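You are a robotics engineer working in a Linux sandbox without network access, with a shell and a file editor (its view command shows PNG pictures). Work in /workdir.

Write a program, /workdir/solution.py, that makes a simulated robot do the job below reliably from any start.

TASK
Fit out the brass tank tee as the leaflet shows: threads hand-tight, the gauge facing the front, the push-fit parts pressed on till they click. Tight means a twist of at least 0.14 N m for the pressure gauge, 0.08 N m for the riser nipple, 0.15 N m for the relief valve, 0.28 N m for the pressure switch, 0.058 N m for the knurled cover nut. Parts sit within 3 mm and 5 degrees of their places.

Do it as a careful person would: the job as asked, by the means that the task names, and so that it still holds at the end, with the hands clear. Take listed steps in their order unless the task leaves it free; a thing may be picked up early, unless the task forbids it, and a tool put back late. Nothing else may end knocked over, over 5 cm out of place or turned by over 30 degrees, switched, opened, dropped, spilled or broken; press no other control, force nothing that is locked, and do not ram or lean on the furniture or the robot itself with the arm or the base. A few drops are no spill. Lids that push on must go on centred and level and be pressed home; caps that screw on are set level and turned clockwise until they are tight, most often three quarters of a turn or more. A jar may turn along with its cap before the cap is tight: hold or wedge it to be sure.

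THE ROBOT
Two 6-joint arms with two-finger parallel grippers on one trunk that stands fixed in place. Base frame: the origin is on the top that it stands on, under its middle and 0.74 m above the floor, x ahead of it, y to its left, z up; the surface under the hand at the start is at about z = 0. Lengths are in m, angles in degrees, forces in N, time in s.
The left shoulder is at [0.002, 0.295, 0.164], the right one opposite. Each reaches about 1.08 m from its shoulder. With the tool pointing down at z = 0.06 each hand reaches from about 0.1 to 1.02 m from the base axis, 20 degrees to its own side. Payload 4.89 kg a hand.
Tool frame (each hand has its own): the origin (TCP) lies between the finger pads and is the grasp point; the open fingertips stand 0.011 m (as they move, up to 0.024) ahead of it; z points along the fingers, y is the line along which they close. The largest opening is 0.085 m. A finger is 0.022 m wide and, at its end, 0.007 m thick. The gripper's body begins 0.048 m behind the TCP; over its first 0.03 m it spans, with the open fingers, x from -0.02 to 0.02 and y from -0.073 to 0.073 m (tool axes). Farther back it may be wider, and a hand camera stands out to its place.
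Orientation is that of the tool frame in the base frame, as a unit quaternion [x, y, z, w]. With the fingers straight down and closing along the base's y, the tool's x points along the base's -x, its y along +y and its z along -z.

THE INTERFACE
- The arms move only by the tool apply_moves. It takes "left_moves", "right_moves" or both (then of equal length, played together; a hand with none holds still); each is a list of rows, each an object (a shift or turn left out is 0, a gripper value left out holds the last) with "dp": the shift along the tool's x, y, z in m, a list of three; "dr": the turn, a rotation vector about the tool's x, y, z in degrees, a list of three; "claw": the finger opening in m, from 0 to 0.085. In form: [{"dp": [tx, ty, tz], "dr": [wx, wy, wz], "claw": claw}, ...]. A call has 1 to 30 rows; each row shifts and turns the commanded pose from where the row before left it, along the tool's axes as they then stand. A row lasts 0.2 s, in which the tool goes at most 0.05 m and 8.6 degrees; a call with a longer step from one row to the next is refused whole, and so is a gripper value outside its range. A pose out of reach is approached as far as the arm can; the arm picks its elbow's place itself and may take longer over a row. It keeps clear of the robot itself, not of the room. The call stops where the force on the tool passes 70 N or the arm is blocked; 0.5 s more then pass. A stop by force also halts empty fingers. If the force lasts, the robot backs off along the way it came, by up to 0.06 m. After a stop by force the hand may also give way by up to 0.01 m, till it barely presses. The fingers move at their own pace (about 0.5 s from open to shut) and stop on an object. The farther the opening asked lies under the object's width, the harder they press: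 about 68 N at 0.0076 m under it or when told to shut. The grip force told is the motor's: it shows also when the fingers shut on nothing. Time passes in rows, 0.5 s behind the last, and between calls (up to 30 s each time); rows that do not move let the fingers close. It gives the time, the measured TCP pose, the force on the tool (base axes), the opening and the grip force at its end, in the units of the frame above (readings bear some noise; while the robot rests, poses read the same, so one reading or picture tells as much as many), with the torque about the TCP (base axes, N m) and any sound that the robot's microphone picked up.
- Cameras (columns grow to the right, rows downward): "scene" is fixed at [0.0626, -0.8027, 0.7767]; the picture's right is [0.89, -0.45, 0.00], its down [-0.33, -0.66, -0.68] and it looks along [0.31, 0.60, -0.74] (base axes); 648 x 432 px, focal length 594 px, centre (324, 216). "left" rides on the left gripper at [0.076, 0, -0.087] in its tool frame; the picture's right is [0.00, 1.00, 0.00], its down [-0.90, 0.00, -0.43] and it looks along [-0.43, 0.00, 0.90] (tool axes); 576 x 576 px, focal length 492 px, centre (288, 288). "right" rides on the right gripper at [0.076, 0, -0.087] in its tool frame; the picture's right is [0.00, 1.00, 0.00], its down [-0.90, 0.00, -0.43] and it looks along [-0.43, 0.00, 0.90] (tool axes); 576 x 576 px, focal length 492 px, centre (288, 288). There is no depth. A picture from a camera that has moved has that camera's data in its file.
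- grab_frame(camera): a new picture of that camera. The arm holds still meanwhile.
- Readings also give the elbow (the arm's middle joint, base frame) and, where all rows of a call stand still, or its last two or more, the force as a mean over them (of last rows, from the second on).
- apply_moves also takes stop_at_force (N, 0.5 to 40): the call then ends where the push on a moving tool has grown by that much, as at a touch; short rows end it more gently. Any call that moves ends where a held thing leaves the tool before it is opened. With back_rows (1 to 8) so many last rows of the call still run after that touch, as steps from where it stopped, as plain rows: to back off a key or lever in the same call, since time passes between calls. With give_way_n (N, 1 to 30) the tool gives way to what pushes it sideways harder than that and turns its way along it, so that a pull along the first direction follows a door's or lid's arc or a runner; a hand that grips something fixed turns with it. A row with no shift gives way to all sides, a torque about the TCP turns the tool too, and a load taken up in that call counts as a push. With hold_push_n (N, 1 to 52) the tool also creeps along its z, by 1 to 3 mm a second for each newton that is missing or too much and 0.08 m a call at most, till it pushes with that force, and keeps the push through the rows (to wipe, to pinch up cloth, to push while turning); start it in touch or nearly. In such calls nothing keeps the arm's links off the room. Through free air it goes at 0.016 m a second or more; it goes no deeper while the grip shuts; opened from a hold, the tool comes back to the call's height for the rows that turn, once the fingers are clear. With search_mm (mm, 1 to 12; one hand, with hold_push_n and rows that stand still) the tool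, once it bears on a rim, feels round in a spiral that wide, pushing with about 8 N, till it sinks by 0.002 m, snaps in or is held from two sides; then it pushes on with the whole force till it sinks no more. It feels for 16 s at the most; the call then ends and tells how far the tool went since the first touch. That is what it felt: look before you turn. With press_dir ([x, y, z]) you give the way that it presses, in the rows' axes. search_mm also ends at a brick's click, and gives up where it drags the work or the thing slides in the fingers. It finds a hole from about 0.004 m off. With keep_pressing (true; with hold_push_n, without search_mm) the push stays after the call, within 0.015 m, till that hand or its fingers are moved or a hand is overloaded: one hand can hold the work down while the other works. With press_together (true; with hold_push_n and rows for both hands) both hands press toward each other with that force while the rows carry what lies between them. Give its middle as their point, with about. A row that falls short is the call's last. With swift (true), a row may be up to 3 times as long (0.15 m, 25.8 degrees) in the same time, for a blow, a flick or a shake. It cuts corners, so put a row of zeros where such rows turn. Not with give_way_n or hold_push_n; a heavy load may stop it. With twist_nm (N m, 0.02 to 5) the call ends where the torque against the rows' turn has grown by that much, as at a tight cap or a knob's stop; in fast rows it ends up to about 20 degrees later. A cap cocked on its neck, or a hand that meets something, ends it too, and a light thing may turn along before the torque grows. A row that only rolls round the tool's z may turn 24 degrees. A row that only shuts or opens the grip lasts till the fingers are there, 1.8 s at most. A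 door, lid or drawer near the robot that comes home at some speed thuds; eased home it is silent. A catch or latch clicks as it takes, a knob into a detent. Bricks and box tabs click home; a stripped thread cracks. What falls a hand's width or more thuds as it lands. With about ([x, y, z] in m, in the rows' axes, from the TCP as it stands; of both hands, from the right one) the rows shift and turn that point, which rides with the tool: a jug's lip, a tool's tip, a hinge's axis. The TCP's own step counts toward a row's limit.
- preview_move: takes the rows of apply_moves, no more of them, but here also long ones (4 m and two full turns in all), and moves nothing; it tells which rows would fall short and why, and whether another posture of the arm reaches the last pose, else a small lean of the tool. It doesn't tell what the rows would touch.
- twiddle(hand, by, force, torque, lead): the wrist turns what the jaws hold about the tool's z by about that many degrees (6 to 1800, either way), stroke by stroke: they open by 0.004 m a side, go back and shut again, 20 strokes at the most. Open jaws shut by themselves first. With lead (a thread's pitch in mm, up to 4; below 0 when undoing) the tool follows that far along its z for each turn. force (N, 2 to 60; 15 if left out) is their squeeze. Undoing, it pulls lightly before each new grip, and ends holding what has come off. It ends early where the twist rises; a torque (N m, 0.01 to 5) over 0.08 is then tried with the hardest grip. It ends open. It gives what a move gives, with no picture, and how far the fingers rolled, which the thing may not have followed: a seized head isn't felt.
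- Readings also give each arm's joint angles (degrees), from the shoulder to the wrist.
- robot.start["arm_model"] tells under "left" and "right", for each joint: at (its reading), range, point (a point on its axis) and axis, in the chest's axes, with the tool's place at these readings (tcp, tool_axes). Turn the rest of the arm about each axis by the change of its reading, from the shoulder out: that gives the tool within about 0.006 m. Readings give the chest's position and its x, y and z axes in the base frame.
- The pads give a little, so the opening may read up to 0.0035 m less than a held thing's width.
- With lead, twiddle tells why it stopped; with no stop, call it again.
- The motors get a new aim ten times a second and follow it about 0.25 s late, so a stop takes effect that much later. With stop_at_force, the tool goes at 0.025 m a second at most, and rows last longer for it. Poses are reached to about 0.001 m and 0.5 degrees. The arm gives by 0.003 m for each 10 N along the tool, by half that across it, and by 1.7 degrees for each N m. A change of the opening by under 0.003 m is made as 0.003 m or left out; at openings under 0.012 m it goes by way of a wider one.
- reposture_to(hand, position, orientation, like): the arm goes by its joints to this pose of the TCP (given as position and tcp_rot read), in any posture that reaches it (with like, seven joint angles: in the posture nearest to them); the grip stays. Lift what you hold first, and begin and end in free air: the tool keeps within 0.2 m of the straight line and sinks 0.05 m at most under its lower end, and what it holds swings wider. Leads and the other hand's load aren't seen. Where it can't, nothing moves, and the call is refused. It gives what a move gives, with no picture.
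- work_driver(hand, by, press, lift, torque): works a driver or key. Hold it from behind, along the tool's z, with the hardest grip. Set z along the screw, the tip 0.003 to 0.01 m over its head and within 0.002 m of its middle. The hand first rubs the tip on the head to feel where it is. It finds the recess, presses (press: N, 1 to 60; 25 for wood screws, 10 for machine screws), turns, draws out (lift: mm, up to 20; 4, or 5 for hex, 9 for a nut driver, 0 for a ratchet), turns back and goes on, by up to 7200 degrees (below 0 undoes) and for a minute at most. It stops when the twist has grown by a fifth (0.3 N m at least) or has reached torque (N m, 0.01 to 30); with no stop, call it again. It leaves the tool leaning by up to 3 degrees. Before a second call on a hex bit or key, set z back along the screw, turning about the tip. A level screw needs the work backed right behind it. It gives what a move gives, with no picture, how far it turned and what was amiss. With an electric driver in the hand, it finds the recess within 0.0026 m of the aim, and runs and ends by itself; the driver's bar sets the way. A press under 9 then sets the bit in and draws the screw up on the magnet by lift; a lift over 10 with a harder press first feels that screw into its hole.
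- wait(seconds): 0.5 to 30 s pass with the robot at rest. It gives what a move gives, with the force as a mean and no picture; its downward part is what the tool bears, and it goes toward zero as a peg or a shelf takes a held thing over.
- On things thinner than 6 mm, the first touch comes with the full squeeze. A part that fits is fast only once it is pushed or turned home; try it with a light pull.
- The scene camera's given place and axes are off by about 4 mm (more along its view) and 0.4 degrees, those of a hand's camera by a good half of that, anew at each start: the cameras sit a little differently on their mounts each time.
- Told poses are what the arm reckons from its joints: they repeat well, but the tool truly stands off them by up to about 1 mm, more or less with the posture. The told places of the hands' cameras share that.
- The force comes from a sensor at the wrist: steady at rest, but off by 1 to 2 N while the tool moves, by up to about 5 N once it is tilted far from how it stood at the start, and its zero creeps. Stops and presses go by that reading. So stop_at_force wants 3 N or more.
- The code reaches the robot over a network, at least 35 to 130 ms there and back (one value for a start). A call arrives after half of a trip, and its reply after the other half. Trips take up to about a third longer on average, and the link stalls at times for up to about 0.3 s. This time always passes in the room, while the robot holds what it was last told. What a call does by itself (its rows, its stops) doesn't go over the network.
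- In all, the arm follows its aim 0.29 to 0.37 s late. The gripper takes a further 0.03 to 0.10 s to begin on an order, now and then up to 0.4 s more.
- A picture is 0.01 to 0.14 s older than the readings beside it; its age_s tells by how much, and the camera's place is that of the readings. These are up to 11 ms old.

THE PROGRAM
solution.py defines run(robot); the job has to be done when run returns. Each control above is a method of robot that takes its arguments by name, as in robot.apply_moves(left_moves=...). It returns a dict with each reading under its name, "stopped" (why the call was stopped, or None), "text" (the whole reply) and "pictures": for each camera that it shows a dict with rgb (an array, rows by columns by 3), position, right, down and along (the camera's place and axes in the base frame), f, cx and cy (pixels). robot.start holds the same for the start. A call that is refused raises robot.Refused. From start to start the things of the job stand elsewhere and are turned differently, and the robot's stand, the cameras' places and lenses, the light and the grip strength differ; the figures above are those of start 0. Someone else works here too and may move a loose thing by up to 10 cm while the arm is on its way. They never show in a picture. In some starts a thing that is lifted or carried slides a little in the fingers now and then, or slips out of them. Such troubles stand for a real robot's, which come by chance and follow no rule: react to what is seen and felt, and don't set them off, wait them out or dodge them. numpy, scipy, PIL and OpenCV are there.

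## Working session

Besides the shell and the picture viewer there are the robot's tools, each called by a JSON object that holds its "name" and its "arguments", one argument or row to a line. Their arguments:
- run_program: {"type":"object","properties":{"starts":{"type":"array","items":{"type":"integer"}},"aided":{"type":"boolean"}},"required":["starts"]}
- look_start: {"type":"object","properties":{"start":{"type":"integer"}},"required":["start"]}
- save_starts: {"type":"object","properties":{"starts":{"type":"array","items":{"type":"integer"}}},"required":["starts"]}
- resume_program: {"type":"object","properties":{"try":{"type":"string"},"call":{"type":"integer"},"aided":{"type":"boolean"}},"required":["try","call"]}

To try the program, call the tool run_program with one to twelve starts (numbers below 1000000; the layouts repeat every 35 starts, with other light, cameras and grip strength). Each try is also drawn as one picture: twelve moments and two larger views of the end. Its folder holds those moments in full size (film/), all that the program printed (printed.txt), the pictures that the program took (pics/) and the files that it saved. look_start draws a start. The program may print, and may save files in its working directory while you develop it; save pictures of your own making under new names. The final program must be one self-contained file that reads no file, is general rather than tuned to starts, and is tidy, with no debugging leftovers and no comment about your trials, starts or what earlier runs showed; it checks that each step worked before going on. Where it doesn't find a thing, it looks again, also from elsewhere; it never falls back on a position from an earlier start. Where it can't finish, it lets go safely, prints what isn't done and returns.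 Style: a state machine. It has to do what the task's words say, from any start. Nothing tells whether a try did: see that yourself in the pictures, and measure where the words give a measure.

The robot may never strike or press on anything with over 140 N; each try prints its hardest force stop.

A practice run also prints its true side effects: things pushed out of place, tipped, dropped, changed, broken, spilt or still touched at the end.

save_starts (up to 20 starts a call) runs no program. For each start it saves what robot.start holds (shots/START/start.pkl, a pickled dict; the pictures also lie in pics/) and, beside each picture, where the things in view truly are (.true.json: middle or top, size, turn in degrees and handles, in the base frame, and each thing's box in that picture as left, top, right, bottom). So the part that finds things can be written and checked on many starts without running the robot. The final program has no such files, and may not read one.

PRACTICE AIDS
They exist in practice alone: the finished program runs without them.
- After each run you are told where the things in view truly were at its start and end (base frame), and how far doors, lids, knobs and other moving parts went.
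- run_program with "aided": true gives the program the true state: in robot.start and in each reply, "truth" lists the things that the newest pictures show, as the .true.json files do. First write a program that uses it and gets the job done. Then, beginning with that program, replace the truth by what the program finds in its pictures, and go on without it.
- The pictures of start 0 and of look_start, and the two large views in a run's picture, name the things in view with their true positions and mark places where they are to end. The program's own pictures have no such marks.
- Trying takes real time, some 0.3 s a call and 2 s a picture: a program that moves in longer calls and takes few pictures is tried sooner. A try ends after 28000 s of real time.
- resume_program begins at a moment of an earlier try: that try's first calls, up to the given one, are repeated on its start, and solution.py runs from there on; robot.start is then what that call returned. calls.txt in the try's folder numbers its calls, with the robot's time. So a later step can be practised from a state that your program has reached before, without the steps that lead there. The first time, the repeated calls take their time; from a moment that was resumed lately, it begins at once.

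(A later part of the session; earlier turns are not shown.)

```bash
cd /workdir; cat src/e_vision.py src/g_find.py
```

```text
# ---------------------------------------------------------------- seeing

# Spans of lightness, blueness and redness, as logarithms relative to the bench's wood.
TINTS = {
    'brass': ((-2.2, 0.3), (-2.0, -0.3), (-0.2, 0.55)),
    'grey': ((-1.4, 0.6), (0.14, 0.6), (-0.3, 0.0)),
    'dark': ((-4.0, -0.7), (0.05, 0.7), (-0.35, 0.08)),
    'drab': ((-4.0, 0.6), (0.12, 0.7), (-0.35, 0.03)),
    'blue': ((-3.0, 0.1), (0.52, 2.0), (-1.0, 0.05)),
    'red': ((-2.2, 0.1), (-0.7, 0.3), (0.55, 1.5)),
}
# How far a fit may be expected to move a pose: along x, y, z in m and about them in degrees.
UPRIGHT = (0.01, 0.01, 0.0001, 0.05, 0.05, 15)
TIPPED = (0.01, 0.01, 0.001, 6, 6, 15)
FALLEN = (0.01, 0.01, 0.003, 8, 8, 15)
MOUNTING = (0.002, 0.002, 0.004, 0.3, 0.3, 0.3)
HINT, SURE = 0.27, 0.42  # likenesses: worth a closer look, and taken as found


def sample(image, pixels):
    flat = np.asarray(pixels, np.float32).reshape(-1, 2)
    rows = np.resize(flat, (-(-len(flat) // 1024), 1024, 2))
    values = cv2.remap(image, rows, None, cv2.INTER_LINEAR, borderMode=cv2.BORDER_REPLICATE)
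    return values.reshape(-1, *image.shape[2:])[:len(flat)].reshape(pixels.shape[:-1] + image.shape[2:])


class View:
    """What a hand's camera can see while its arm has the given joints."""

    def __init__(self, hand, joints):
        lens = hand.cell.robot.start['pictures'][hand.name]
        self.focal, self.centre = lens['f'], np.array([lens['cx'], lens['cy']]) - 0.5
        self.hand, self.told = hand, hand.arm.forward(joints)[0][0] @ CAMERA_MOUNT
        self.balls, self.radii = hand.balls(joints)

    @property
    def pose(self):
        return self.told @ self.hand.mount

    @property
    def eye(self):
        return self.pose[:3, 3]

    def project(self, points):
        local = (points - self.eye) @ self.pose[:3, :3]
        return local[..., :2] / np.maximum(local[..., 2:], 1e-3) * self.focal + self.centre

    def frames(self, pixels):
        return (np.abs(pixels - self.centre) < self.centre - 4).all(-1)

    def shows(self, points, others, margin=-0.0004):
        """Whether points lie in the picture, hidden neither by the robot nor by other things."""
        balls, radii, rays = self.balls[0] - self.eye, self.radii + 0.0015, points - self.eye
        along = unit(rays) @ balls.T
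        inside = radii ** 2 - (balls ** 2).sum(1) + along ** 2
        enter = along - np.sqrt(np.abs(inside))
        hidden = (inside > 0) & (enter > 0.02) & (enter < np.linalg.norm(rays, axis=1)[:, None])
        return self.frames(self.project(points)) & ~hidden.any(1) & others.in_sight(self.eye, points, -margin)


class Picture(View):
    """A picture from a hand's camera as the robot stands now."""

    def __init__(self, hand, data=None):
        super().__init__(hand, hand.joints)
        data = data or hand.cell.call('grab_frame', camera=hand.name)['pictures'][hand.name]
        self.image = cv2.GaussianBlur(data['rgb'].astype(np.float32), (0, 0), 0.6)
        self.told = shift(*data['position'])
        self.told[:3, :3] = Rotation.from_matrix(np.c_[data['right'], data['down'], data['along']]).as_matrix()
        balls, radii = hand.other.balls(hand.other.joints)
        self.balls, self.radii = np.concatenate([self.balls, balls], axis=1), np.r_[self.radii, radii]

    @cached_property
    def tints(self):
        """For each colour, how well each pixel fits it, from 0 to 1. Glare passes for brass."""
        smooth = cv2.GaussianBlur(self.image, (0, 0), 0.8)
        red, green, blue = np.log(smooth + 8).transpose(2, 0, 1)
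        traits = np.stack([(red + green) / 2, blue - (red + green) / 2, red - green], axis=2)
        wood = traits[(np.abs(traits[..., 1:] - [-0.38, 0.17]) < [0.2, 0.15]).all(2)]
        if len(wood):
            traits -= np.median(wood[wood[:, 0] >= np.median(wood[:, 0])], axis=0)
        traits[..., 1] += np.interp(traits[..., 0], (-2.0, -0.5, 0.0, 0.3), (0.25, 0, 0, -0.35)) * (traits[..., 1] < 0.05)
        maps = {}
        for name, spans in TINTS.items():
            low, high = np.float32(spans).T
            maps[name] = np.clip(0.5 + (np.minimum(traits - low, high - traits) / np.float32([0.4, 0.16, 0.1])).min(2), 0, 1)
        glare = np.clip(np.maximum((smooth[..., 0] - 234) / 18, (traits[..., 0] - 0.18) / 0.12), 0, 0.8)
        maps['brass'] = cv2.morphologyEx(np.maximum(maps['brass'], glare), cv2.MORPH_CLOSE, np.ones((3, 3)))
        return maps

    def spots(self, colour, height, spacing):
        """Grid points at a height on which the picture shows a colour."""
        pixels = 2.0 * np.argwhere(self.tints[colour][::2, ::2] > 0.7)[:, ::-1]
        rays = np.c_[(pixels - self.centre) / self.focal, np.ones(len(pixels))] @ self.pose[:3, :3].T
        rays = rays[unit(rays)[:, 2] < -0.25]
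        points = self.eye + rays * (height - self.eye[2]) / rays[:, 2:]
        return np.unique(np.round(points * [1, 1, 0] / spacing), axis=0) * spacing + height * Z

    def colouring(self, shape, poses, others=None):
        """How well the colours agree with a shape at each pose, up to 1; its colour all around it counts against it."""
        total, weight = np.zeros(len(poses)), np.full(len(poses), 1e-9)
        views = np.einsum('nji,nj->ni', poses[:, :3, :3], self.eye - poses[:, :3, 3]) - shape.middle
        bearing = (views @ BEARINGS.T).argmax(1)
        for colour in shape.looks.keys() & TINTS.keys():
            points, normals, showing = shape.looks[colour]
            # Upright faces mirror the bench, which spoils a cool colour.
            facing = showing[bearing] * (np.clip(poses[:, 2, :3] @ normals.T, 0.15, 1) if colour in ('grey', 'drab', 'blue') else 1)
            placed = points @ poses[:, :3, :3].transpose(0, 2, 1) + poses[:, None, :3, 3]
            pixels = self.project(placed)
            shown = self.frames(pixels) if others is None else self.shows(placed.reshape(-1, 3), others).reshape(facing.shape)
            damping = np.sqrt(facing.sum(1) + 2)
            total += (facing * shown * (2 * sample(self.tints[colour], pixels) - 1)).sum(1) / damping
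            weight += (facing * np.where(shown, 1, 0.5)).sum(1) / damping
        centres = poses[:, :3, :3] @ shape.middle + poses[:, :3, 3]
        ring = self.project(centres[:, None] + 0.7 * shape.size * RING[::4, :2] @ self.pose[:3, :2].T)
        return total / weight - 0.6 * (sample(self.tints[shape.colour], ring) * self.frames(ring)).mean(1)

    def outline(self, shape, pose, others):
        """The points and directions of a shape's edges that the picture shows."""
        distance = np.linalg.norm(apply(pose, shape.middle) - self.eye)
        points, ways = shape.outline(apply(inverse(pose), self.eye), max(3 * distance / self.focal, shape.size / 120))
        points, ways = apply(pose, points), ways @ pose[:3, :3].T
        shown = self.shows(points, others)
        return points[shown], ways[shown]

    def edges(self, points, ways, reach):
        """For each point of an outline: its normal in the picture, the offset to a real edge, and that edge's contrast."""
        pixels = self.project(points)
        along = unit(self.project(points + 1e-4 * ways) - pixels)
        normals = along[:, ::-1] * [1, -1]
        offsets = np.arange(-reach - 1.5, reach + 1.6, 0.5)
        line = pixels[:, None] + normals[:, None] * offsets[:, None]
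        profile = sum(sample(self.image, line + k * along[:, None]) for k in (-1, 0, 1)) / 3
        slope = np.linalg.norm(profile[:, 4:] - profile[:, :-4], axis=2)
        before, here, after, offsets = slope[:, :-2], slope[:, 1:-1], slope[:, 2:], offsets[3:-3]
        contrast = here / (profile[:, 3:-3].mean(2) + 25) * ((here > before) & (here >= after))
        best = np.arange(len(points)), (np.sqrt(contrast) * np.exp(-(offsets / reach) ** 2)).argmax(1)
        finer = 0.25 * (before - after)[best] / np.minimum((before - 2 * here + after)[best], -1e-6)
        return normals, offsets[best[1]] + np.clip(finer, -0.25, 0.25), contrast[best]

    def leverage(self, points, normals, frame):
        """Pixels that outline points move along their normals for a unit of each of a frame's six freedoms."""
        moved = [apply(frame @ nudge(step) @ inverse(frame), points) for step in 1e-4 * np.eye(6)]
        return ((self.project(np.array(moved)) - self.project(points)) * normals).sum(2).T / 1e-4

    def support(self, shape, pose, others):
        """The share of a shape's outline on which the picture has an edge."""
        points, ways = self.outline(shape, pose, others)
        if len(points) < 12:
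            return 0.0
        _, offsets, contrast = self.edges(points, ways, 4)
        return np.mean(np.exp(-(offsets / 1.5) ** 2) * np.clip(contrast / 0.15, 0, 1))

    def likeness(self, shape, pose, others):
        """How surely the picture shows a shape at a pose, from 0 to 1: by edges and colours, or by very clear edges alone."""
        support, colouring = self.support(shape, pose, others), self.colouring(shape, pose[None], others)[0]
        return support * max(np.sqrt(max(colouring + 0.25, 0) / 1.25), 0.55 * support)

    def confirms(self, shape, pose, others):
        """Whether a shape shows where it is expected, even if in shade or glare."""
        return self.likeness(shape, pose, others) > HINT or self.support(shape, pose, others) > SURE


def fit(shape, pose, pictures, others, spread, slack, axes=np.eye(4), calibrate=False):
    """Move a shape, by up to about slack, till its outline lies on edges; with calibrate, the camera's mount too."""
    frame = shift(*apply(pose, shape.middle) - axes[:3, 3]) @ axes
    hand, state, fitted = pictures[0].hand, np.zeros(12), pose
    stiffness = np.diag(1 / np.r_[spread, MOUNTING if calibrate else np.full(6, 1e-9)] ** 2)
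    state[6:] = calibrate * deviation(np.eye(4), hand.mount)
    widest = slack * pictures[0].focal / np.linalg.norm(frame[:3, 3] - pictures[0].eye)
    for reach in np.geomspace(max(widest, 4), 2.5, 6):
        rows, offsets, weights = [], [], []
        for picture in pictures:
            points, ways = picture.outline(shape, fitted, others)
            if len(points):
                normals, offset, contrast = picture.edges(points, ways, reach)
                rows.append(np.c_[picture.leverage(points, normals, frame), -picture.leverage(points, normals, picture.pose)])
                offsets.append(offset)
                weights.append(np.clip(contrast / 0.25, 0, 1) * min(1, 60 / len(points)))
        if not rows:
            break
        rows, offsets, weights, step = np.concatenate(rows), np.concatenate(offsets), np.concatenate(weights), np.zeros(12)
        for _ in range(6):
            weighted = rows.T * weights / (1 + ((offsets - rows @ step) / (0.3 * reach)) ** 2) ** 2
            step = np.linalg.solve(weighted @ rows + stiffness, weighted @ offsets - stiffness @ state)
        state += step
        fitted = frame @ nudge(state[:6]) @ inverse(frame) @ pose
        if calibrate:
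            hand.mount = nudge(state[6:])
    return fitted @ turn(Z, -deviation(pose, fitted)[5]) if shape.plain else fitted


def refit(shape, pose, picture, others, spread, slack, axes=np.eye(4)):
    """The better of a narrow and a wide fit."""
    fits = [fit(shape, pose, [picture], others, spread, reach, axes) for reach in (slack / 4, slack)]
    return max(fits, key=lambda fitted: picture.likeness(shape, fitted, others))


def spun(shape, pose, picture, others, spread):
    """A sided shape turned about its axis, and end for end if it lies, to where it fits best."""
    middle = shift(z=shape.middle[2])
    ends = [np.eye(4)] + [middle @ turn(X, 180) @ inverse(middle)] * int(abs(pose[2, 2]) < 0.3)
    poses = np.array([pose @ end @ turn(Z, yaw) for end in ends for yaw in range(0, 360, 6)])
    lowest = (poses[:, 2, :3] @ shape.corners.T).min(1) + poses[:, 2, 3]
    best = (picture.colouring(shape, poses) - (lowest < -0.004)).argmax()
    return max(pose, fit(shape, poses[best], [picture], others, spread, 0.003), key=lambda p: picture.likeness(shape, p, others))


def guesses(shape, rests, yaws, picture, others, allowed):
    """Rough poses at which the colours of a picture agree with a shape in one of its rests."""
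    spacing, anchor = min(shape.size / 9, 0.015), shape.looks[shape.colour][0].mean(0)
    poses = []
    for rest in rests:
        spots = picture.spots(shape.colour, apply(rest, anchor)[2], spacing)
        ground = spots * [1, 1, 0] + apply(rest, shape.corners)[:, 2].min() * Z
        spots = spots[allowed(spots) & (others.distances(ground).min(0) < 0.002)]
        spots = spots[picture.shows(spots, others, 0.004)]
        for yaw in (0,) if shape.plain and abs(rest[2, 2]) > 0.99 else yaws:
            turned = turn(Z, yaw) @ rest
            poses.append(np.tile(turned, (len(spots), 1, 1)))
            poses[-1][:, :3, 3] += spots - apply(turned, anchor)
    poses = np.concatenate(poses)
    if not len(poses):
        return []
    scores = np.concatenate([picture.colouring(shape, poses[k:k + 2000]) for k in range(0, len(poses), 2000)])
    centres, rough = poses[:, :3, :3] @ anchor + poses[:, :3, 3], []
    for count in (6, 2, 2, 2, 2):
        if scores.max() < -0.15:
            break
        here = np.flatnonzero(np.linalg.norm(centres - centres[scores.argmax()], axis=1) < min(shape.size, 0.1) / 2)
        here = here[np.argsort(-scores[here])]
        firsts = np.sort(np.unique(poses[here, 2, :3].round(2), axis=0, return_index=True)[1])
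        rough += list(poses[here[firsts[:count]]])
        scores[here] = -1
    for index, pose in enumerate(rough):
        for scale in (1, 1, 0.5, 0.3):
            centre, steps = shift(*apply(pose, anchor)), scale * NEIGHBOURS * [spacing / 2, spacing / 2, 0.4 * (yaws[1] - yaws[0])]
            near = np.array([shift(x, y) @ centre @ turn(Z, yaw) @ inverse(centre) @ pose for x, y, yaw in steps])
            rough[index] = pose = near[picture.colouring(shape, near).argmax()]
    return rough


def sightings(shape, poses, picture, others):
    """Rough poses fitted to the edges of a picture: (likeness, pose), the best first."""
    found = []
    for pose in poses:
        spread = UPRIGHT if abs(pose[2, 2]) > 0.99 else TIPPED
        pose = refit(shape, pose, picture, others, spread, min(shape.size / 6, 0.022))
        found.append(spun(shape, pose, picture, others, spread) if shape.sided else pose)
    return ranked(shape, found, [picture], others)


def agreed(shape, poses, pictures, others):
    """Poses, and those that lie also end for end, fitted to pictures from several sides at once."""
    middles = [shift(*apply(pose, shape.corners).mean(0)) for pose in poses]
    turned = [middle @ turn(Z, 180) @ inverse(middle) @ pose for middle, pose in zip(middles, poses) if abs(pose[2, 2]) < 0.5]
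    return ranked(shape, [fit(shape, pose, pictures, others, FALLEN, 0.006) for pose in (*poses, *turned)], pictures, others)


def ranked(shape, poses, pictures, others):
    """(Likeness, pose) for those of the poses that are distinct and not inside another thing, the best first."""
    found, skin = [], shape.skin(shape.size / 12)[0]
    for pose in poses:
        distinct = all(np.abs(apply(pose - other, skin)).max() > 0.001 for _, other in found)
        if distinct and np.percentile(others.distances(apply(pose, skin)).min(0), 10) > -0.003:
            found.append((np.mean([picture.likeness(shape, pose, others) for picture in pictures]), pose))
    return sorted(found, key=lambda sighting: -sighting[0])


# ---------------------------------------------------------------- finding

ANY_WAY, FACING = range(0, 360, 20), range(-30, 31, 10)


def look(cell, points, distance, others, hands=None, yaws=range(0, 360, 30), avoid=()):
    """A picture from a place that shows as many of the points as can be, and not from the places in avoid."""
    target, options = points.mean(0), []
    scales = (1.0, 1.35) if distance < 0.4 else (1.0, 0.8)
    for hand in hands or cell.hands:
        stances = [*product(yaws, (10, -10, -25, 28), scales), *product(yaws, (-70, -50, 28), (1.1, 1.9) if distance < 0.25 else ())]
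        turns = [turn(Z, yaw) @ DOWN @ turn(Y, tilt) @ CAMERA_MOUNT for yaw, tilt, _ in stances]
        poses = [shift(*target) @ shift(*-camera[:3, 3]) @ camera @ shift(z=-distance * stance[2]) @ inverse(CAMERA_MOUNT)
                 for camera, stance in zip(turns, stances)]
        joints = hand.arm.solve(np.array(poses))
        for index in np.flatnonzero(hand.room(joints, TRAVEL_GAP, alone=True) >= 0):
            view, (_, tilt, scale) = View(hand, joints[index]), stances[index]
            shown = view.shows(points, others, 0.002).mean()
            effort = np.abs(joints[index] - hand.joints) @ [1, 0.5, 0.5, 0.3, 0.3, 0.2] + 300 * np.linalg.norm(target - hand.arm.foot)
            stale = sum(np.linalg.norm(view.eye - eye) < 0.5 * distance for eye in avoid)
            if shown > 0:
                options.append((shown - effort / 1500 - abs(tilt) / 300 - 0.4 * abs(scale - 1) - 0.4 * stale, view, joints[index]))
    options.sort(key=lambda option: -option[0])
    for _, view, joints in islice((option for option in options if option[1].hand.can_pan(option[2])), 8):
        with suppress(Setback):
            view.hand.travel(view.told @ inverse(CAMERA_MOUNT), sight=np.linspace(view.eye, target, 12))
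            return Picture(view.hand)
    return None


def on_bench(cell, points):
    tee = cell.things['tee'].pose
    flat = points[:, :2] if tee is None else apply(inverse(tee), points)[:, :2]
    low, high = ((0.0, -0.7), (0.75, 0.7)) if tee is None else BENCH
    return ((flat > low) & (flat < high)).all(1)


def sweep(cell, near, distance, album):
    """The album's pictures, then new ones till all the bench that can be seen has been, outward from near."""
    unseen = np.array(list(product(np.arange(-0.1, 0.71, 0.03), np.arange(-0.9, 0.9, 0.03), [0.012])))
    unseen = unseen[on_bench(cell, unseen) & (cell.scenery().distances(unseen)[1:].min(0) > 0.008)]
    for index in range(len(album) + 30):
        if index >= len(album):
            if not len(unseen):
                return
            apart = np.linalg.norm(unseen[:, None] - unseen, axis=2)
            worth = np.exp(-(apart / (0.4 * distance)) ** 2).sum(1) ** 0.5 / (0.3 + np.linalg.norm(unseen - near, axis=1))
            apart = apart[worth.argmax()]
            picture = look(cell, unseen[apart < 0.45 * distance], distance, cell.scenery())
            unseen = unseen[apart > (0.04 if picture else 0.1)]
            if picture is None:
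                continue
            album.append(picture)
        picture = album[min(index, len(album) - 1)]
        yield picture
        near_enough = np.linalg.norm(unseen - picture.eye, axis=1) < 1.35 * distance
        unseen = unseen[~(near_enough & picture.shows(unseen, cell.scenery(), 0.012))]


def around(shape, pose):
    return [shift(*step) @ pose for step in NEIGHBOURS[::3] * min(shape.size / 25, 0.015)]


def locate(cell, thing, rests, yaws=ANY_WAY, shape=None, album=None, distances=(0.52, 0.33), likely=()):
    """Find a thing: likely places and pictures of the bench give hints, and close looks at each hint decide."""
    shape, others, refuted = shape or thing.shape, cell.scenery(thing), []
    near = thing.fell if thing.fell is not None else thing.pose[:3, 3] if thing.pose is not None else 0.35 * X
    sides = 1 if thing.fell is None else 3

    def seen(picture, *hints):
        rough = guesses(shape, rests, yaws, picture, others, lambda points: on_bench(cell, points))
        return sightings(shape, [*hints, *rough], picture, others)

    def hints():
        yield from ((SURE, pose) for pose in (*likely, thing.pose) if pose is not None)
        for distance, pictures in zip(distances, ([] if album is None else album, [])):
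            for picture in sweep(cell, near, distance, pictures):
                yield from seen(picture)

    for likeness, pose in hints():
        centre, pictures, pool = apply(pose, shape.middle), [], []
        if likeness < HINT or sum(np.linalg.norm(centre - spot) < 0.015 for spot in refuted) >= 1 + (likeness > SURE):
            continue
        refuted.append(centre)
        for _ in range(sides + 2):
            points = apply(pose, shape.skin(shape.size / 7)[0])
            close = look(cell, points[points[:, 2] > 0.004], np.clip(1.15 * shape.size, 0.22, 0.6), others, avoid=[p.eye for p in pictures])
            if close is None and likeness > SURE and thing.pose is None:
                thing.pose = pose
                raise Setback(f'the {thing.name} cannot be seen from close by')
            found = seen(close, *around(shape, pose)) if close else []
            if not found or found[0][0] < HINT:
                break
            if np.linalg.norm(apply(found[0][1] - pose, shape.middle)) > max(0.015, shape.size / 4 * (sides > 1)):
                likeness, pose = found[0]
                pictures, pool = [], []
                continue
            pictures.append(close)
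            pool += [pose for _, pose in found[:5]]
            likeness, pose = (agreed(shape, pool, pictures[-sides:], others) or found if sides > 1 else found)[0]
            if likeness > SURE and len(pictures) >= sides:
                thing.pose, thing.sure, thing.seen = pose, True, close
                return
    raise Setback(f'the {thing.name} was not found')


def calibrate(hand):
    """Learn how a hand's camera sits from pictures of the tee taken all round it. Returns the tee's pose."""
    cell, tee = hand.cell, hand.cell.things['tee']
    others, pictures = cell.scenery(tee), []
    points = apply(tee.pose @ shift(y=-0.04 * hand.arm.side, z=0.078), 0.02 * RING[::8] * [1, 4, 0])
    for yaw, distance in zip((0, 90, 180, 270), (0.21, 0.34, 0.21, 0.24)):
        pictures.append(look(cell, points, distance, others, [hand], (yaw, yaw - 20, yaw + 20)))
    pictures, pose = [picture for picture in pictures if picture], tee.pose
    if len(pictures) >= 3:
        for slack in (0.006, 0.002):
            pose = fit(tee.shape, pose, pictures, others, UPRIGHT, slack, calibrate=True)
        if np.median([picture.support(tee.shape, pose, others) for picture in pictures]) > SURE:
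            return pose
    hand.mount = np.eye(4)
    raise Setback(f'the {hand.name} camera could not be checked on the tee')


def survey(cell, album):
    """Find the tee, the leaflet and the racks, calibrate the cameras, and then place the racks' parts exactly."""
    things, level = cell.things, [np.eye(4)]
    loaded = {name: Shape(SHAPES[name].solids + [solid for part, slot in slots.items() for solid in SHAPES[part].placed(slot)], colour)
              for name, (colour, slots) in RACKS.items()}

    def stock(name):
        for part, slot in RACKS[name][1].items():
            things[part].pose, things[part].sure = things[name].pose @ slot, True

    for name in ('tee', 'leaflet', *RACKS):
        if not things[name].sure:
            locate(cell, things[name], level, FACING, loaded.get(name), album)
        if name in RACKS:
            stock(name)
    poses = [calibrate(hand) for hand in cell.hands]
    things['tee'].pose = poses[0] @ nudge(deviation(*poses) / 2)
    for name, (_, slots) in RACKS.items():
        rack, others = things[name], cell.scenery(things[name], *map(things.get, slots))
        rack.pose = refit(loaded[name], rack.pose, rack.seen, others, UPRIGHT, 0.008)
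        stock(name)


def usual_rests(cell, thing):
    """How a part may be found: standing, or lying if it is apt to; once it has fallen, any way up and on any flat top."""
    if thing.fell is None:
        return thing.shape.rests[:6 if thing.shape.sided else 1]
    tops = {round(solid.pose[2, 3] + solid.half[2], 4) for solid in cell.scenery(thing).solids[len(ROOM):]
            if solid.sharp and solid.half[:2].min() > 0.025 and solid.pose[2, 2] > 0.99}
    return [shift(z=top) @ rest for top in {0, *tops} for rest in thing.shape.rests]


def track(cell, thing, hand):
    """Check in a new picture that a thing is still where it was, and better its pose."""
    picture, others, shape = Picture(hand), cell.scenery(thing), thing.shape
    spread = UPRIGHT if abs(thing.pose[2, 2]) > 0.99 else TIPPED
    pose = refit(shape, thing.pose, picture, others, spread, 0.006)
    if picture.likeness(shape, pose, others) < SURE:
        fits = [fit(shape, start, [picture], others, spread, 0.002) for start in around(shape, thing.pose)]
        pose = max(pose, *fits, key=lambda fitted: picture.likeness(shape, fitted, others) + 0.5 * picture.support(shape, fitted, others))
    if not picture.confirms(shape, pose, others):
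        thing.sure = False
        raise Setback(f'the {thing.name} is no longer where it was')
    thing.pose = pose
```

```bash
cd /workdir; cat src/h_job.py; cat dev/spy.py dev/short.py dev/drop.py mk.sh
```

```text
# ---------------------------------------------------------------- the job

PATIENCE = 14      # fresh starts with one part after which the job is given up
HOVER = 0.07       # height over its goal to which a part is brought
ROLL_END = 166     # the wrist turns this far either way
PRESS_OPENING = {'valve': 0.019, 'pipe': 0.011, 'cap': 0.0}
# How far a part may sit off its planned place in the tool frame, when gripped and once it has slid.
GRIPPED = (0.002, 0.0003, 0.0007, 0.1, 0.1, 0.1)
SLID = (0.005, 0.0003, 0.006, 0.5, 8, 0.3)


class Job:
    """The state machine. Each state returns the next; a Setback leads to recover."""

    def __init__(self, robot):
        self.cell, self.steps, self.tries = Cell(robot), list(STEPS), Counter()
        self.album = [Picture(hand, robot.start['pictures'][hand.name]) for hand in self.cell.hands]
        self.plan, self.surveyed = None, False
        self.tried = []    # hands and tool poses with which the part has been tried
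        self.unloaded = 0  # the torque reading with open fingers

    @property
    def step(self):
        return self.steps[0]

    @property
    def thing(self):
        return self.cell.things[self.step.part]

    @property
    def seat(self):
        return self.cell.things[self.step.base].pose @ shift(*self.step.seat)

    @property
    def hand(self):
        return self.plan.hand

    @property
    def held(self):
        return self.hand.measured @ self.thing.hold

    @property
    def height(self):
        return self.held[2, 3] - self.plan.goal[2, 3]

    @property
    def lag(self):
        """The clockwise turn, from -15 degrees on, that brings the held part round to its heading."""
        return (heading(self.held) - heading(self.plan.goal) + 15) % (self.step.repeat or 360) - 15

    def run(self):
        state = self.look_around
        while state:
            try:
                state = state()
            except Setback as setback:
                print(f'{self.step.title}: {setback}')
                self.tries[self.step.part] += 1
                state = self.recover if self.tries[self.step.part] < PATIENCE + 3 else self.finish

    # ------------------------------------------------------------ states

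    def look_around(self):
        for hand in self.cell.hands:
            hand.grip(0.085)
            hand.unfold()
            hand.park()
        survey(self.cell, self.album)
        self.surveyed = True
        for thing in sorted(self.cell.things.values(), key=lambda thing: -thing.shape.size):
            if thing.pose is None:
                with suppress(Setback):
                    locate(self.cell, thing, usual_rests(self.cell, thing), album=self.album, distances=[0.52])
        return self.find

    def find(self):
        self.plan = None
        if self.tries[self.step.part] >= PATIENCE:
            return self.finish
        if not self.thing.sure:
            fell_on = self.thing.fell is not None and np.linalg.norm(self.thing.fell[:2] - self.seat[:2, 3]) < 0.03
            locate(self.cell, self.thing, usual_rests(self.cell, self.thing), likely=[shift(z=0.004) @ self.seat] * bool(fell_on))
        return self.choose_grip

    def choose_grip(self):
        """Take the part so that it can be fitted; failing that, so that it can first be moved to a free spot."""
        for plan in chain(fitting_plans(self.cell, self.step, self.seat), moving_plans(self.cell, self.step), shoving_plans(self.cell, self.thing)):
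            errors = [deviation(pose, self.thing.pose @ plan.grip) for hand, pose in self.tried if hand is plan.hand]
            if all(np.linalg.norm(error[:3]) > 0.006 or np.linalg.norm(error[3:]) > 25 for error in errors):
                self.plan = plan
                return self.pick if plan.width else self.shove
        self.thing.sure, self.tried = False, []
        raise Setback('no grip reaches it')

    def pick(self):
        hand, thing, plan = self.hand, self.thing, self.plan
        planned = thing.pose @ plan.grip
        self.tried.append((hand, planned))
        hand.grip(opened(plan.width))
        hand.travel(planned @ shift(z=-APPROACH), [planned])
        for _ in range(2):
            track(self.cell, thing, hand)
            error = deviation(planned, thing.pose @ plan.grip)
            if np.linalg.norm(error[:3]) > 0.006 or np.linalg.norm(error[3:]) > 10:
                raise Setback('it has moved')
            stopped = hand.line(thing.pose @ plan.grip, 0.005, stop_at_force=8)
            short = deviation(hand.pose, thing.pose @ plan.grip)[:3]
            if stopped and np.linalg.norm(short) > 0.007:
                thing.sure = False
                raise Setback(f'the fingers did not get round it: {stopped}')
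            if stopped:
                break
        self.take(shift(z=short[2]) @ inverse(plan.grip), plan.width)
        if self.lift(12):
            return self.carry
        if not plan.final or np.linalg.norm(thing.pose[:3, 3] - plan.goal[:3, 3]) > 0.01:
            raise Setback('it is stuck')
        return self.tighten if self.step.joint == 'thread' else self.release

    def shove(self):
        hand, thing, start = self.hand, self.thing, self.thing.pose @ self.plan.grip
        self.tried.append((hand, start))
        hand.park()
        hand.grip(0)
        hand.travel(start @ shift(z=-APPROACH), [start, self.plan.goal @ self.plan.grip])
        thing.sure = False
        if hand.line(start, 0.005, stop_at_force=6) or hand.line(self.plan.goal @ self.plan.grip, 0.005, stop_at_force=8):
            raise Setback('the fingers met something')
        thing.pose, thing.fell = self.plan.goal, self.plan.goal[:3, 3]
        hand.line(hand.pose @ shift(z=-APPROACH), 0.01)
        hand.grip(0.085)
        self.tries[self.step.part] += 1
        return self.find

    def carry(self):
        """Bring the part over its goal, and see how it sits in the fingers."""
        hand, thing, shape = self.hand, self.thing, self.thing.shape
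        tool = self.plan.goal @ inverse(thing.hold)
        hand.travel(shift(z=HOVER) @ tool, [tool @ turn(Z, roll) for roll in range(0, 360, 45)])
        picture, others = Picture(hand), self.cell.scenery()
        spin = [0, 0, 0, 0, 0, 8 * (shape.sided and self.plan.final)]
        fits = [refit(shape, shift(z=-sunk) @ self.held, picture, others, np.add(spread, spin), slack, hand.measured)
                for sunk, spread, slack in ((0, GRIPPED, 0.003), (0, SLID, 0.008), (0.007, SLID, 0.008))]
        pose = fits[np.argmax([picture.likeness(shape, pose, others) + 0.08 * (pose is fits[0]) for pose in fits])]
        if self.plan.final and not picture.confirms(shape, pose, others):
            raise Setback('it does not sit right in the fingers')
        thing.hold = inverse(hand.measured) @ pose
        hand.line(shift(z=0.05) @ self.plan.goal @ inverse(thing.hold), 0.01)
        if not self.plan.final:
            return self.set_down
        return self.start_thread if self.step.joint == 'thread' else self.slide_on

    def set_down(self):
        self.lower()
        if self.height > 0.006:
            self.push(5, True)
        self.let_go(self.plan.goal)
        self.hand.line(self.hand.pose @ shift(z=-APPROACH), 0.02)
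        track(self.cell, self.thing, self.hand)
        self.tries[self.step.part] += 1
        return self.find

    def slide_on(self):
        """Lower the part over what takes it, and feel round for the way on if it bears on the rim."""
        self.hand.clicked = False
        self.lower()
        if self.height > (0.012 if self.step.joint == 'push' else 0.003):
            self.push(15 if self.step.joint == 'push' else 8, True)
        if self.height > 0.012:
            raise Setback('it does not go on')
        return self.press if self.step.joint == 'push' else self.release

    def start_thread(self):
        """Press the part into the mouth of its thread, give it a first twist and try it with a pull; search if it comes free."""
        hand, step = self.hand, self.step
        entry = shift(z=0.028) @ self.plan.goal @ inverse(self.thing.hold)
        for search in (False, True):
            hand.line(entry, 0.015)
            self.push(8, search)
            if self.height < 0.02 and not self.turn_part(14, 2, 0.3) and not self.lift(18):
                self.thing.hold = inverse(hand.pose) @ shift(z=step.turns * step.pitch - self.height) @ self.held
                self.thing.pose = self.held
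                return self.tighten
        raise Setback('its thread did not catch')

    def tighten(self):
        """Turn stroke by stroke, slowly wherever the thread may end; from a stop on, by degrees till the twist stays up."""
        hand, step = self.hand, self.step
        foot, creeping = self.regrip(self.held[:2, 3], 1), 0
        for _ in range(120):
            if hand.joints[5] > ROLL_END - 4:
                self.regrip(foot, 1)
            if creeping:
                self.turn_part(3 if step.part == 'nut' else 0.6, 3, 1.0)
                creeping -= 1
            else:
                lag = self.lag + (step.repeat or 360) * (self.lag < -10)
                degrees, stride = (360, 5) if step.part == 'nut' else (lag + 13, 1.2) if lag < 27 else (lag - 22, 8)
                creeping = 20 * bool(self.turn_part(min(ROLL_END - hand.joints[5], degrees), stride, 0.7 * step.twist))
                foot = foot + 0.00008 * np.clip(hand.reading('ft_force')[:2], -10, 10)
            if hand.reading('moment')[2] - self.unloaded > step.twist * (1.35 if step.repeat and self.lag > 2.5 else 1):
                return self.unscrew if step.repeat == 360 and abs(self.lag) > 4 else self.release
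        raise Setback('it did not come tight')

    def unscrew(self):
        """Take out a part that has come tight facing the wrong way, so that it can be started anew."""
        foot = self.held[:2, 3]
        for _ in range(2 * self.step.turns):
            self.regrip(foot, -1)
            self.turn_part(-ROLL_END - self.hand.joints[5], 3, 1.5 * self.step.twist)
            if self.lift(25):
                self.tries[self.step.part] += 1
                return self.carry if self.tries[self.step.part] < PATIENCE else self.recover
        raise Setback('it does not come out again')

    def press(self):
        """Let go and push on the part's top with the fingertips till it clicks."""
        hand, goal, opening = self.hand, self.plan.goal, PRESS_OPENING[self.step.part]
        top = self.thing.shape.corners[:, 2].max()
        tool = shift(*self.held[:2, 3], goal[2, 3]) @ grasp(top + fingertip(opening), heading(hand.pose))
        self.let_go(goal)
        hand.line(shift(z=0.014) @ tool)
        hand.grip(opening)
        hand.line(shift(z=-0.006) @ tool, 0.002, stop_at_force=4)
        for force in (25, 38, 50, 52):
            if not hand.clicked:
                hand.follow([hand.pose] * 8, hold_push_n=force)
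        hand.line(shift(z=0.02) @ tool)
        if not hand.clicked:
            raise Setback('it did not click')
        return self.release

    def release(self):
        self.let_go(self.plan.goal)
        self.hand.line(shift(z=0.075) @ self.hand.pose, 0.02)
        return self.check

    def check(self):
        track(self.cell, self.thing, self.hand)
        if np.linalg.norm(self.thing.pose[:3, 3] - self.plan.goal[:3, 3]) > 0.004:
            raise Setback('it does not sit in its place')
        self.thing.pose = shift(*self.plan.goal[:3, 3]) @ turn(Z, heading(self.thing.pose))
        self.steps.pop(0)
        self.tried = []
        return self.find if self.steps else self.finish

    def recover(self):
        """Leave a held part where it is fast; else, by turns, try again with it or take it back. Then draw the hand away."""
        tries = self.tries[self.step.part]
        if self.plan and self.hand.load:
            if self.hand.pose[2, 3] < self.plan.goal[2, 3] + self.step.hold + 0.06 and not self.lift(20):
                self.let_go(self.held)
            else:
                if tries % 2 == 0 or tries >= PATIENCE:
                    self.plan.goal, self.plan.final = self.thing.pose, False
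                return self.carry
        if self.plan:
            self.hand.grip(opened(self.plan.width))
            if self.hand.pose[2, 3] < 0.33:
                self.hand.line(self.hand.pose @ shift(z=-APPROACH), 0.02)
        if self.surveyed:
            return self.find
        return self.look_around if tries < 3 else self.finish

    def finish(self):
        for hand in self.cell.hands:
            with suppress(Setback):
                if hand.load:
                    hand.line(shift(z=-hand.pose[2, 3]) @ hand.pose, 0.005, stop_at_force=4)
                    self.let_go(self.held)
                    hand.line(hand.pose @ shift(z=-APPROACH), 0.02)
                hand.park()
        print('Not done: ' + ', '.join(step.title for step in self.steps) if self.steps else 'All parts are fitted.')

    # ------------------------------------------------------------ what the states do with the hand

    def take(self, hold, width):
        self.hand.grip(0)
        if abs(self.hand.opening - width) > 0.004:
            self.thing.sure = False
            raise Setback('the fingers did not get it')
        self.thing.hold, self.hand.load = hold, self.thing

    def let_go(self, pose):
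        self.thing.pose, self.thing.hold, self.hand.load = pose, None, None
        self.hand.grip(opened(self.plan.width))

    def lift(self, force):
        """Raise the held part, gently at first. Returns False if it holds fast against that force."""
        if self.hand.line(shift(z=0.012) @ self.hand.pose, 0.002, stop_at_force=force):
            return False
        self.hand.line(shift(z=0.06) @ self.hand.pose, 0.02)
        return True

    def lower(self):
        """Feel the held part down onto its goal."""
        tool = self.plan.goal @ inverse(self.thing.hold)
        if not self.hand.line(shift(z=-0.012) @ tool, 0.0025, stop_at_force=4):
            raise Setback('it met nothing where it should')

    def push(self, force, search):
        """Press the held part straight down, with or without feeling round for the way in."""
        options = {'hold_push_n': force, 'press_dir': (-self.hand.pose[2, :3]).tolist(), **({'search_mm': 4} if search else {})}
        self.hand.follow([self.hand.pose] * (3 if search else 16), **options)

    def turn_part(self, degrees, stride, twist):
        """Turn the held part clockwise along its thread, till the torque has grown by twist. Returns why it was stopped, or None."""
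        axis, tool = self.hand.pose @ self.thing.hold, inverse(self.thing.hold)
        angles = np.linspace(0, degrees, int(np.ceil(abs(degrees) / stride)) + 1)[1:]
        poses = [axis @ shift(z=-self.step.pitch * angle / 360) @ turn(Z, -angle) @ tool for angle in angles]
        return self.hand.follow(poses, twist_nm=max(twist, 0.1))

    def regrip(self, foot, sense):
        """Open, roll the wrist back against the sense of turning to where the part can be held again, and shut on its axis."""
        hand, step = self.hand, self.step
        rise = np.clip((hand.pose @ self.thing.hold - self.plan.goal)[2, 3], 0, step.turns * step.pitch)
        part = shift(*foot, self.plan.goal[2, 3] + rise) @ turn(Z, heading(self.held))
        yaw = min(step.jaws or range(0, 360, 2), key=lambda yaw: abs(wrap(heading(part) + yaw - heading(hand.pose))))
        back = sense * hand.joints[5] + ROLL_END
        back = sense * (back - back % (360 // len(step.jaws) if step.jaws else 1))
        lift = 0.032 * (step.part == 'switch')
        self.thing.pose, self.thing.hold, hand.load = part, None, None
        hand.grip(0.07 if step.jaws == FLATS else step.width + 0.014)
        hand.line(shift(z=lift) @ part @ grasp(step.hold, yaw))
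        hand.follow([shift(z=lift) @ part @ grasp(step.hold, yaw + angle) for angle in np.linspace(0, back, int(abs(back) / 20) + 2)[1:]])
        hand.line(part @ grasp(step.hold, yaw + back))
        self.unloaded = hand.reading('moment')[2]
        self.take(inverse(grasp(step.hold, yaw + back)), step.width)
        return foot


def run(robot):
    Job(robot).run()


# ================================================================ development logging (not part of the final program)
import pickle, time
np.set_printoptions(precision=4, suppress=True, linewidth=200)
LOG = open('log.txt', 'w'); T0 = time.time(); KNOWN = {}; PICS = []; JOB = []; SAID = set()
TRUE = {'pressure gauge':'gauge','riser nipple':'nipple','relief valve':'relief','pressure switch':'switch','switch cover':'cover','knurled cover nut':'nut',
        'push-fit ball valve':'valve','blue pipe stub':'pipe','push-fit end cap':'cap','leaflet':'leaflet'}
def say(*a):
    LOG.write(' '.join(str(x) for x in a) + '\n'); LOG.flush()
def tr(k):
    t = KNOWN.get(k); return f"true {t['centre']} y{wrap(t['yaw'] + 90):.0f} t{t['tilt']} z{t['foot_top_z'][0]}" if t else ''
def ps(p):
    return None if p is None else f"{(p[:3, 3] * 1000).round(1)} y{heading(p):.1f} up{p[2, :3].round(2)}"
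def wrapped(owner, name):
    def deco(f):
        old = owner[name] if isinstance(owner, dict) else getattr(owner, name)
        new = lambda *a, **k: f(old, *a, **k)
        new.__name__ = name
        owner.__setitem__(name, new) if isinstance(owner, dict) else setattr(owner, name, new)
    return deco
G = globals()
@wrapped(Cell, 'call')
def _(old, cell, tool, **k):
    r = old(cell, tool, **k)
    for t in r.get('truth') or []:
        if t['name'] in TRUE: KNOWN[TRUE[t['name']]] = t
    if tool == 'apply_moves':
        h = 'left' if 'left_moves' in k else 'right'; o = {a: b for a, b in k.items() if not a.endswith('moves')}
        extra = [l for l in r['text'].split('\n') if l.startswith(('heard', 'stops so', 'the left tool', 'the right tool'))]
        if 'out of reach' in r['text'] or 'blocked' in (r['stopped'] or ''): say('    !!', [l for l in r['text'].split('\n') if 'out of reach' in l or 'blocked' in l], r['left_joint angles'], r['right_joint angles'], r[h+'_grip_width'])
        extra = [l for l in extra if l not in SAID or l.startswith('heard')]; SAID.update(extra)
        if 'search_mm' in o: o = {'search': o['hold_push_n']}; extra = [l for l in r['text'].split('\n') if 'left_' not in l and 'right_' not in l and not l.startswith(('t:', 'chest', 'stops so', 'stopped'))]
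        if r['stopped'] or extra or 'search' in o or 'hold_push_n' in o or 'twist_nm' in o:
            say('    .', h[0], o, f"p{r[h+'_position']} r{r[h+'_joint angles'][6]} F{r[h+'_ft_force']} M{r[h+'_moment'][2]} w{r[h+'_grip_width']}", (r['stopped'] or '').split('hand): ')[-1][:40], extra or '')
    return r
@wrapped(Picture, '__init__')
def _(old, self, hand, data=None):
    cell = hand.cell
    data = data or cell.call('grab_frame', camera=hand.name)['pictures'][hand.name]
    old(self, hand, data); self.n = len(PICS); job = JOB[0] if JOB else None
    PICS.append(dict(hand=hand.name, pic={**data, 'rgb': cv2.imencode('.jpg', data['rgb'][..., ::-1], [cv2.IMWRITE_JPEG_QUALITY, 97, cv2.IMWRITE_JPEG_SAMPLING_FACTOR, cv2.IMWRITE_JPEG_SAMPLING_FACTOR_444])[1]},
                     reply={k: v for k, v in cell.reply.items() if k not in ('pictures', 'arm_model', 'text')}, mounts=[h.mount for h in cell.hands], known=dict(KNOWN),
                     things={k: (t.pose, t.hold) for k, t in cell.things.items()}, state=job and (job.now, job.steps and job.step.part)))
@wrapped(G, 'sightings')
def _(old, shape, poses, picture, *a):
    t = time.time(); r = old(shape, poses, picture, *a)
    name = next((k for k, s in SHAPES.items() if s is shape), 'rack')
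    if r and r[0][0] > 0.15: say('    see', name, picture.n, [f'{l:.2f} {(p[:2, 3] * 1000).round().astype(int)}' for l, p in r[:3] if l > 0.15], f'{time.time() - t:.1f}s')
    return r
@wrapped(G, 'refit')
def _(old, shape, pose, picture, others, spread, slack, axes=np.eye(4)):
    p = old(shape, pose, picture, others, spread, slack, axes)
    if JOB[0].now not in ('look_around', 'find'):
        d = deviation(shift(*pose[:3, 3] - axes[:3, 3]) @ axes, p @ inverse(pose) @ shift(*pose[:3, 3] - axes[:3, 3]) @ axes)
        say('    fit', picture.n, f'L{picture.likeness(shape, p, others):.2f} s{picture.support(shape, p, others):.2f}', (d[:3] * 1000).round(1), d[3:].round(1), ps(p), tr(JOB[0].step.part))
    return p
@wrapped(G, 'locate')
def _(old, cell, thing, *a, **k):
    old(cell, thing, *a, **k); say('  located', thing.name, thing.seen.n, ps(thing.pose), tr(thing.name))
@wrapped(G, 'calibrate')
def _(old, hand):
    r = old(hand); d = deviation(np.eye(4), hand.mount); say('  calibrated', hand.name, (d[:3] * 1000).round(1), d[3:].round(2), ps(r)); return r
for name in [n for n, f in vars(Job).items() if callable(f) and f.__code__.co_argcount == 1 and n not in ('run', 'lower')]:
    @wrapped(Job, name)
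    def _(old, job, name=name):
        if name == 'pick': say('  plan', job.plan.final, 'grip', ps(job.plan.grip), 'goal', ps(job.plan.goal))
        job.now = name; say(name, job.steps and job.step.part, job.plan and job.hand.name, f"t={job.cell.reply['t']:.0f} real={time.time() - T0:.0f}",
                            f'lag{job.lag:.1f} h{job.height * 1000:.1f} w{job.hand.opening:.4f}' if job.plan and job.steps and job.thing.hold is not None else '')
        try: return old(job)
        except Setback as e: say('SETBACK', name, e, job.steps and tr(job.step.part)); raise
def run(robot):
    job = Job(robot); job.now = 'start'; JOB.append(job)
    try: job.run()
    finally:
        say('END', {k: tr(k) for k in KNOWN})
        pickle.dump(dict(start={k: v for k, v in robot.start.items()}, pics=PICS), open('pics.pkl', 'wb'))
PATIENCE = 5; LIMIT = 4200
@wrapped(Cell, 'call')
def _(old, cell, tool, **k):
    if time.time() - T0 > LIMIT: say('TIME IS UP'); raise TimeoutError
    return old(cell, tool, **k)

# practice drops: each part is let go once on its way, then found and stood up again
PATIENCE = 7; LIMIT = 5000; DROPPED = set(); FIT = set(); SKIP = set(); RNG = []
@wrapped(Cell, 'call')
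def _(old, cell, tool, **k):
    if time.time() - T0 > LIMIT: say('TIME IS UP'); raise TimeoutError
    return old(cell, tool, **k)
@wrapped(Hand, 'run')
def _(old, hand, legs):
    if hand.load and hand.load.name not in DROPPED and legs:
        RNG[:] = RNG or [np.random.default_rng(int(abs(hand.cell.robot.start['right_position'][0]) * 1e4) + SEED)]
        DROPPED.add(hand.load.name); cut = RNG[0].integers(1, sum(map(len, legs)) + 1); part = []
        for leg in legs:
            if cut > 0: part.append(leg[:cut]); cut -= len(leg)
        old(hand, part); say('DROP', hand.load.name, ps(hand.pose))
        load, hand.load = hand.load, None; hand.grip(hand.opening + 0.012); hand.cell.call('wait', seconds=1); hand.load = load; hand.grip(0)
        return
    return old(hand, legs)
@wrapped(Job, 'pick')
def _(old, job):
    if job.plan.final and job.step.part in DROPPED and job.step.part not in FIT:
        say('RECOVERED', job.step.part, job.tries[job.step.part], ps(job.thing.pose), tr(job.step.part)); return skip(job)
    return old(job)
def skip(job):
    job.steps.pop(0); job.tried = []
    return job.find if job.steps else job.finish
@wrapped(Job, 'find')
def _(old, job):
    if job.step.part in SKIP: return skip(job)
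    if job.tries[job.step.part] >= PATIENCE:
        say('GAVE UP', job.step.part, tr(job.step.part)); return skip(job)
    return old(job)
def seat(job):
    step, T = job.step, np.eye(4)
    while True:
        T = shift(*step.seat) @ T
        if step.base == 'tee': return job.cell.things['tee'].pose @ T
        step = next(s for s in STEPS if s.part == step.base)
Job.seat = property(seat); SEED = 0
@wrapped(G, 'agreed')
def _(old, shape, poses, pictures, others):
    t = time.time(); r = old(shape, poses, pictures, others)
    say('    agreed', [p.n for p in pictures], [f'{l:.2f} {ps(p)}' for l, p in r[:2]], f'{time.time() - t:.1f}s'); return r
#!/bin/bash
cd /workdir; cat src/[a-h]_*.py "$@" > solution.py; python3 -m py_compile solution.py
```

```bash
cd /workdir; ls runs | tail -8; grep -h '!!' runs/038_start45/log.txt runs/038_start50/log.txt | cut -c1-420
```

```text
035_start39
035_start40
035_start49
035_start68
036_start40
037_start40
038_start45
038_start50
    !! ['stopped in row 19 (right hand): the arm was blocked (forearm on something outside); the commanded pose is now the measured one'] [-35.2, -20.1, 0.0, 105.2, 85.3, 89.7, -0.1] [-52.2, 32.9, 0.0, 141.3, 233.1, 70.8, -11.4] 0.0288
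    !! ['stopped in row 3 (right hand): the arm was blocked (forearm on something outside); the commanded pose is now the measured one'] [-35.2, -20.1, 0.0, 105.2, 85.3, 89.7, -0.1] [-52.6, 33.0, 0.0, 141.2, 233.5, 70.4, -11.7] 0.0288
    !! ["right hand out of reach, approached as far as the arm can: row 1 (row 1: the arm would meet the robot's body; short by 0.005 m and 4.0 degrees)"] [7.7, 22.5, 0.0, 80.8, 93.2, 66.9, -114.5] [90.9, -13.4, 0.0, 148.1, 144.4, 145.7, -109.1] 0.0851
    !! ['stopped in row 18 (right hand): the arm was blocked (forearm on something outside); the commanded pose is now the measured one'] [-12.8, -11.9, 0.0, 131.9, 113.0, 82.6, 46.8] [-18.6, 32.9, 0.0, 142.0, 235.4, 87.2, -1.7] 0.034
    !! ['stopped in row 3 (right hand): the arm was blocked (forearm on something outside); the commanded pose is now the measured one'] [-12.8, -11.9, 0.0, 131.9, 113.0, 82.6, 46.8] [-18.0, 33.2, 0.0, 141.8, 236.0, 87.7, -1.5] 0.034
    !! ["right hand out of reach, approached as far as the arm can: row 4 (row 4: the arm would meet the robot's body; short by 0.012 m and 0.0 degrees)"] [-12.8, -11.9, 0.0, 131.9, 113.0, 82.6, 46.8] [-19.8, 9.6, 0.0, 160.3, 231.0, 86.2, -2.3] 0.0524
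    !! ['left hand out of reach, approached as far as the arm can: row 26 (row 26: the arm would meet the other arm; short by 0.017 m and 2.0 degrees)'] [69.1, 39.5, 0.0, 61.5, 102.9, 80.2, -79.0] [-5.0, -20.1, 0.0, 105.0, 85.1, 90.1, 0.1] 0.0409
    !! ['right hand out of reach, approached as far as the arm can: row 25 (row 25: the arm would meet the other arm; short by 0.019 m and 4.0 degrees)'] [-69.9, -20.0, 0.0, 104.9, 85.0, 90.1, -0.1] [63.6, 10.9, 0.0, 99.6, 121.5, 83.6, 9.7] 0.0851
    !! ['right hand out of reach, approached as far as the arm can: row 4 (row 4: the arm would meet the other arm; short by 0.024 m and 2.0 degrees)'] [-70.0, -19.9, 0.0, 104.9, 84.9, 90.0, 0.1] [74.8, 26.1, 0.0, 101.4, 152.9, 82.0, -14.5] 0.0851
    !! ['right hand out of reach, approached as far as the arm can: row 1 (row 1: the arm would meet the other arm; short by 0.003 m and 1.0 degrees)'] [-125.1, -40.1, 0.0, 125.0, 85.1, 89.9, 0.0] [70.4, 24.7, 0.0, 94.6, 135.7, 59.9, 115.8] 0.0851
    !! ['right hand out of reach, approached as far as the arm can: row 13 (row 13: the arm would meet the other arm; short by 0.006 m and 2.0 degrees)'] [-125.0, -40.1, 0.0, 125.0, 85.1, 90.0, 0.0] [81.4, 25.5, 0.0, 80.2, 116.2, 90.4, 29.3] 0.0851
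    !! ['left hand out of reach, approached as far as the arm can: row 14 (row 14: the arm would meet the other arm; short by 0.008 m and 4.0 degrees)'] [64.5, 34.8, 0.0, 70.1, 107.9, 68.0, 78.1] [-4.9, -20.1, 0.0, 105.0, 85.0, 90.2, 0.2] 0.0409
    !! ['left hand out of reach, approached as far as the arm can: row 1 (row 1: the arm would meet the other arm; short by 0.004 m and 0.0 degrees)'] [64.5, 35.0, 0.0, 67.2, 104.6, 62.9, 95.0] [-4.9, -20.1, 0.0, 105.0, 85.0, 90.2, 0.2] 0.0409
    !! ['left hand out of reach, approached as far as the arm can: row 1 (row 1: the arm would meet the other arm; short by 0.03 m and 5.0 degrees)'] [64.6, 35.1, 0.0, 67.1, 104.5, 63.0, 95.0] [-4.9, -20.1, 0.0, 105.0, 85.0, 90.2, 0.2] 0.0409
    !! ['right hand out of reach, approached as far as the arm can: row 2 (row 2: the arm would meet the other arm; short by 0.007 m and 4.0 degrees)'] [-124.8, -40.2, 0.0, 125.0, 85.0, 90.0, 0.0] [74.4, 28.6, 0.0, 85.6, 127.9, 86.1, -14.9] 0.0851
    !! ['left hand out of reach, approached as far as the arm can: row 5 (row 5: the arm would meet the other arm; short by 0.006 m and 1.0 degrees)'] [73.7, 24.9, 0.0, 79.6, 114.2, 87.1, -15.0] [-124.9, -19.9, 0.0, 105.0, 85.0, 90.1, 0.2] 0.0409
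```

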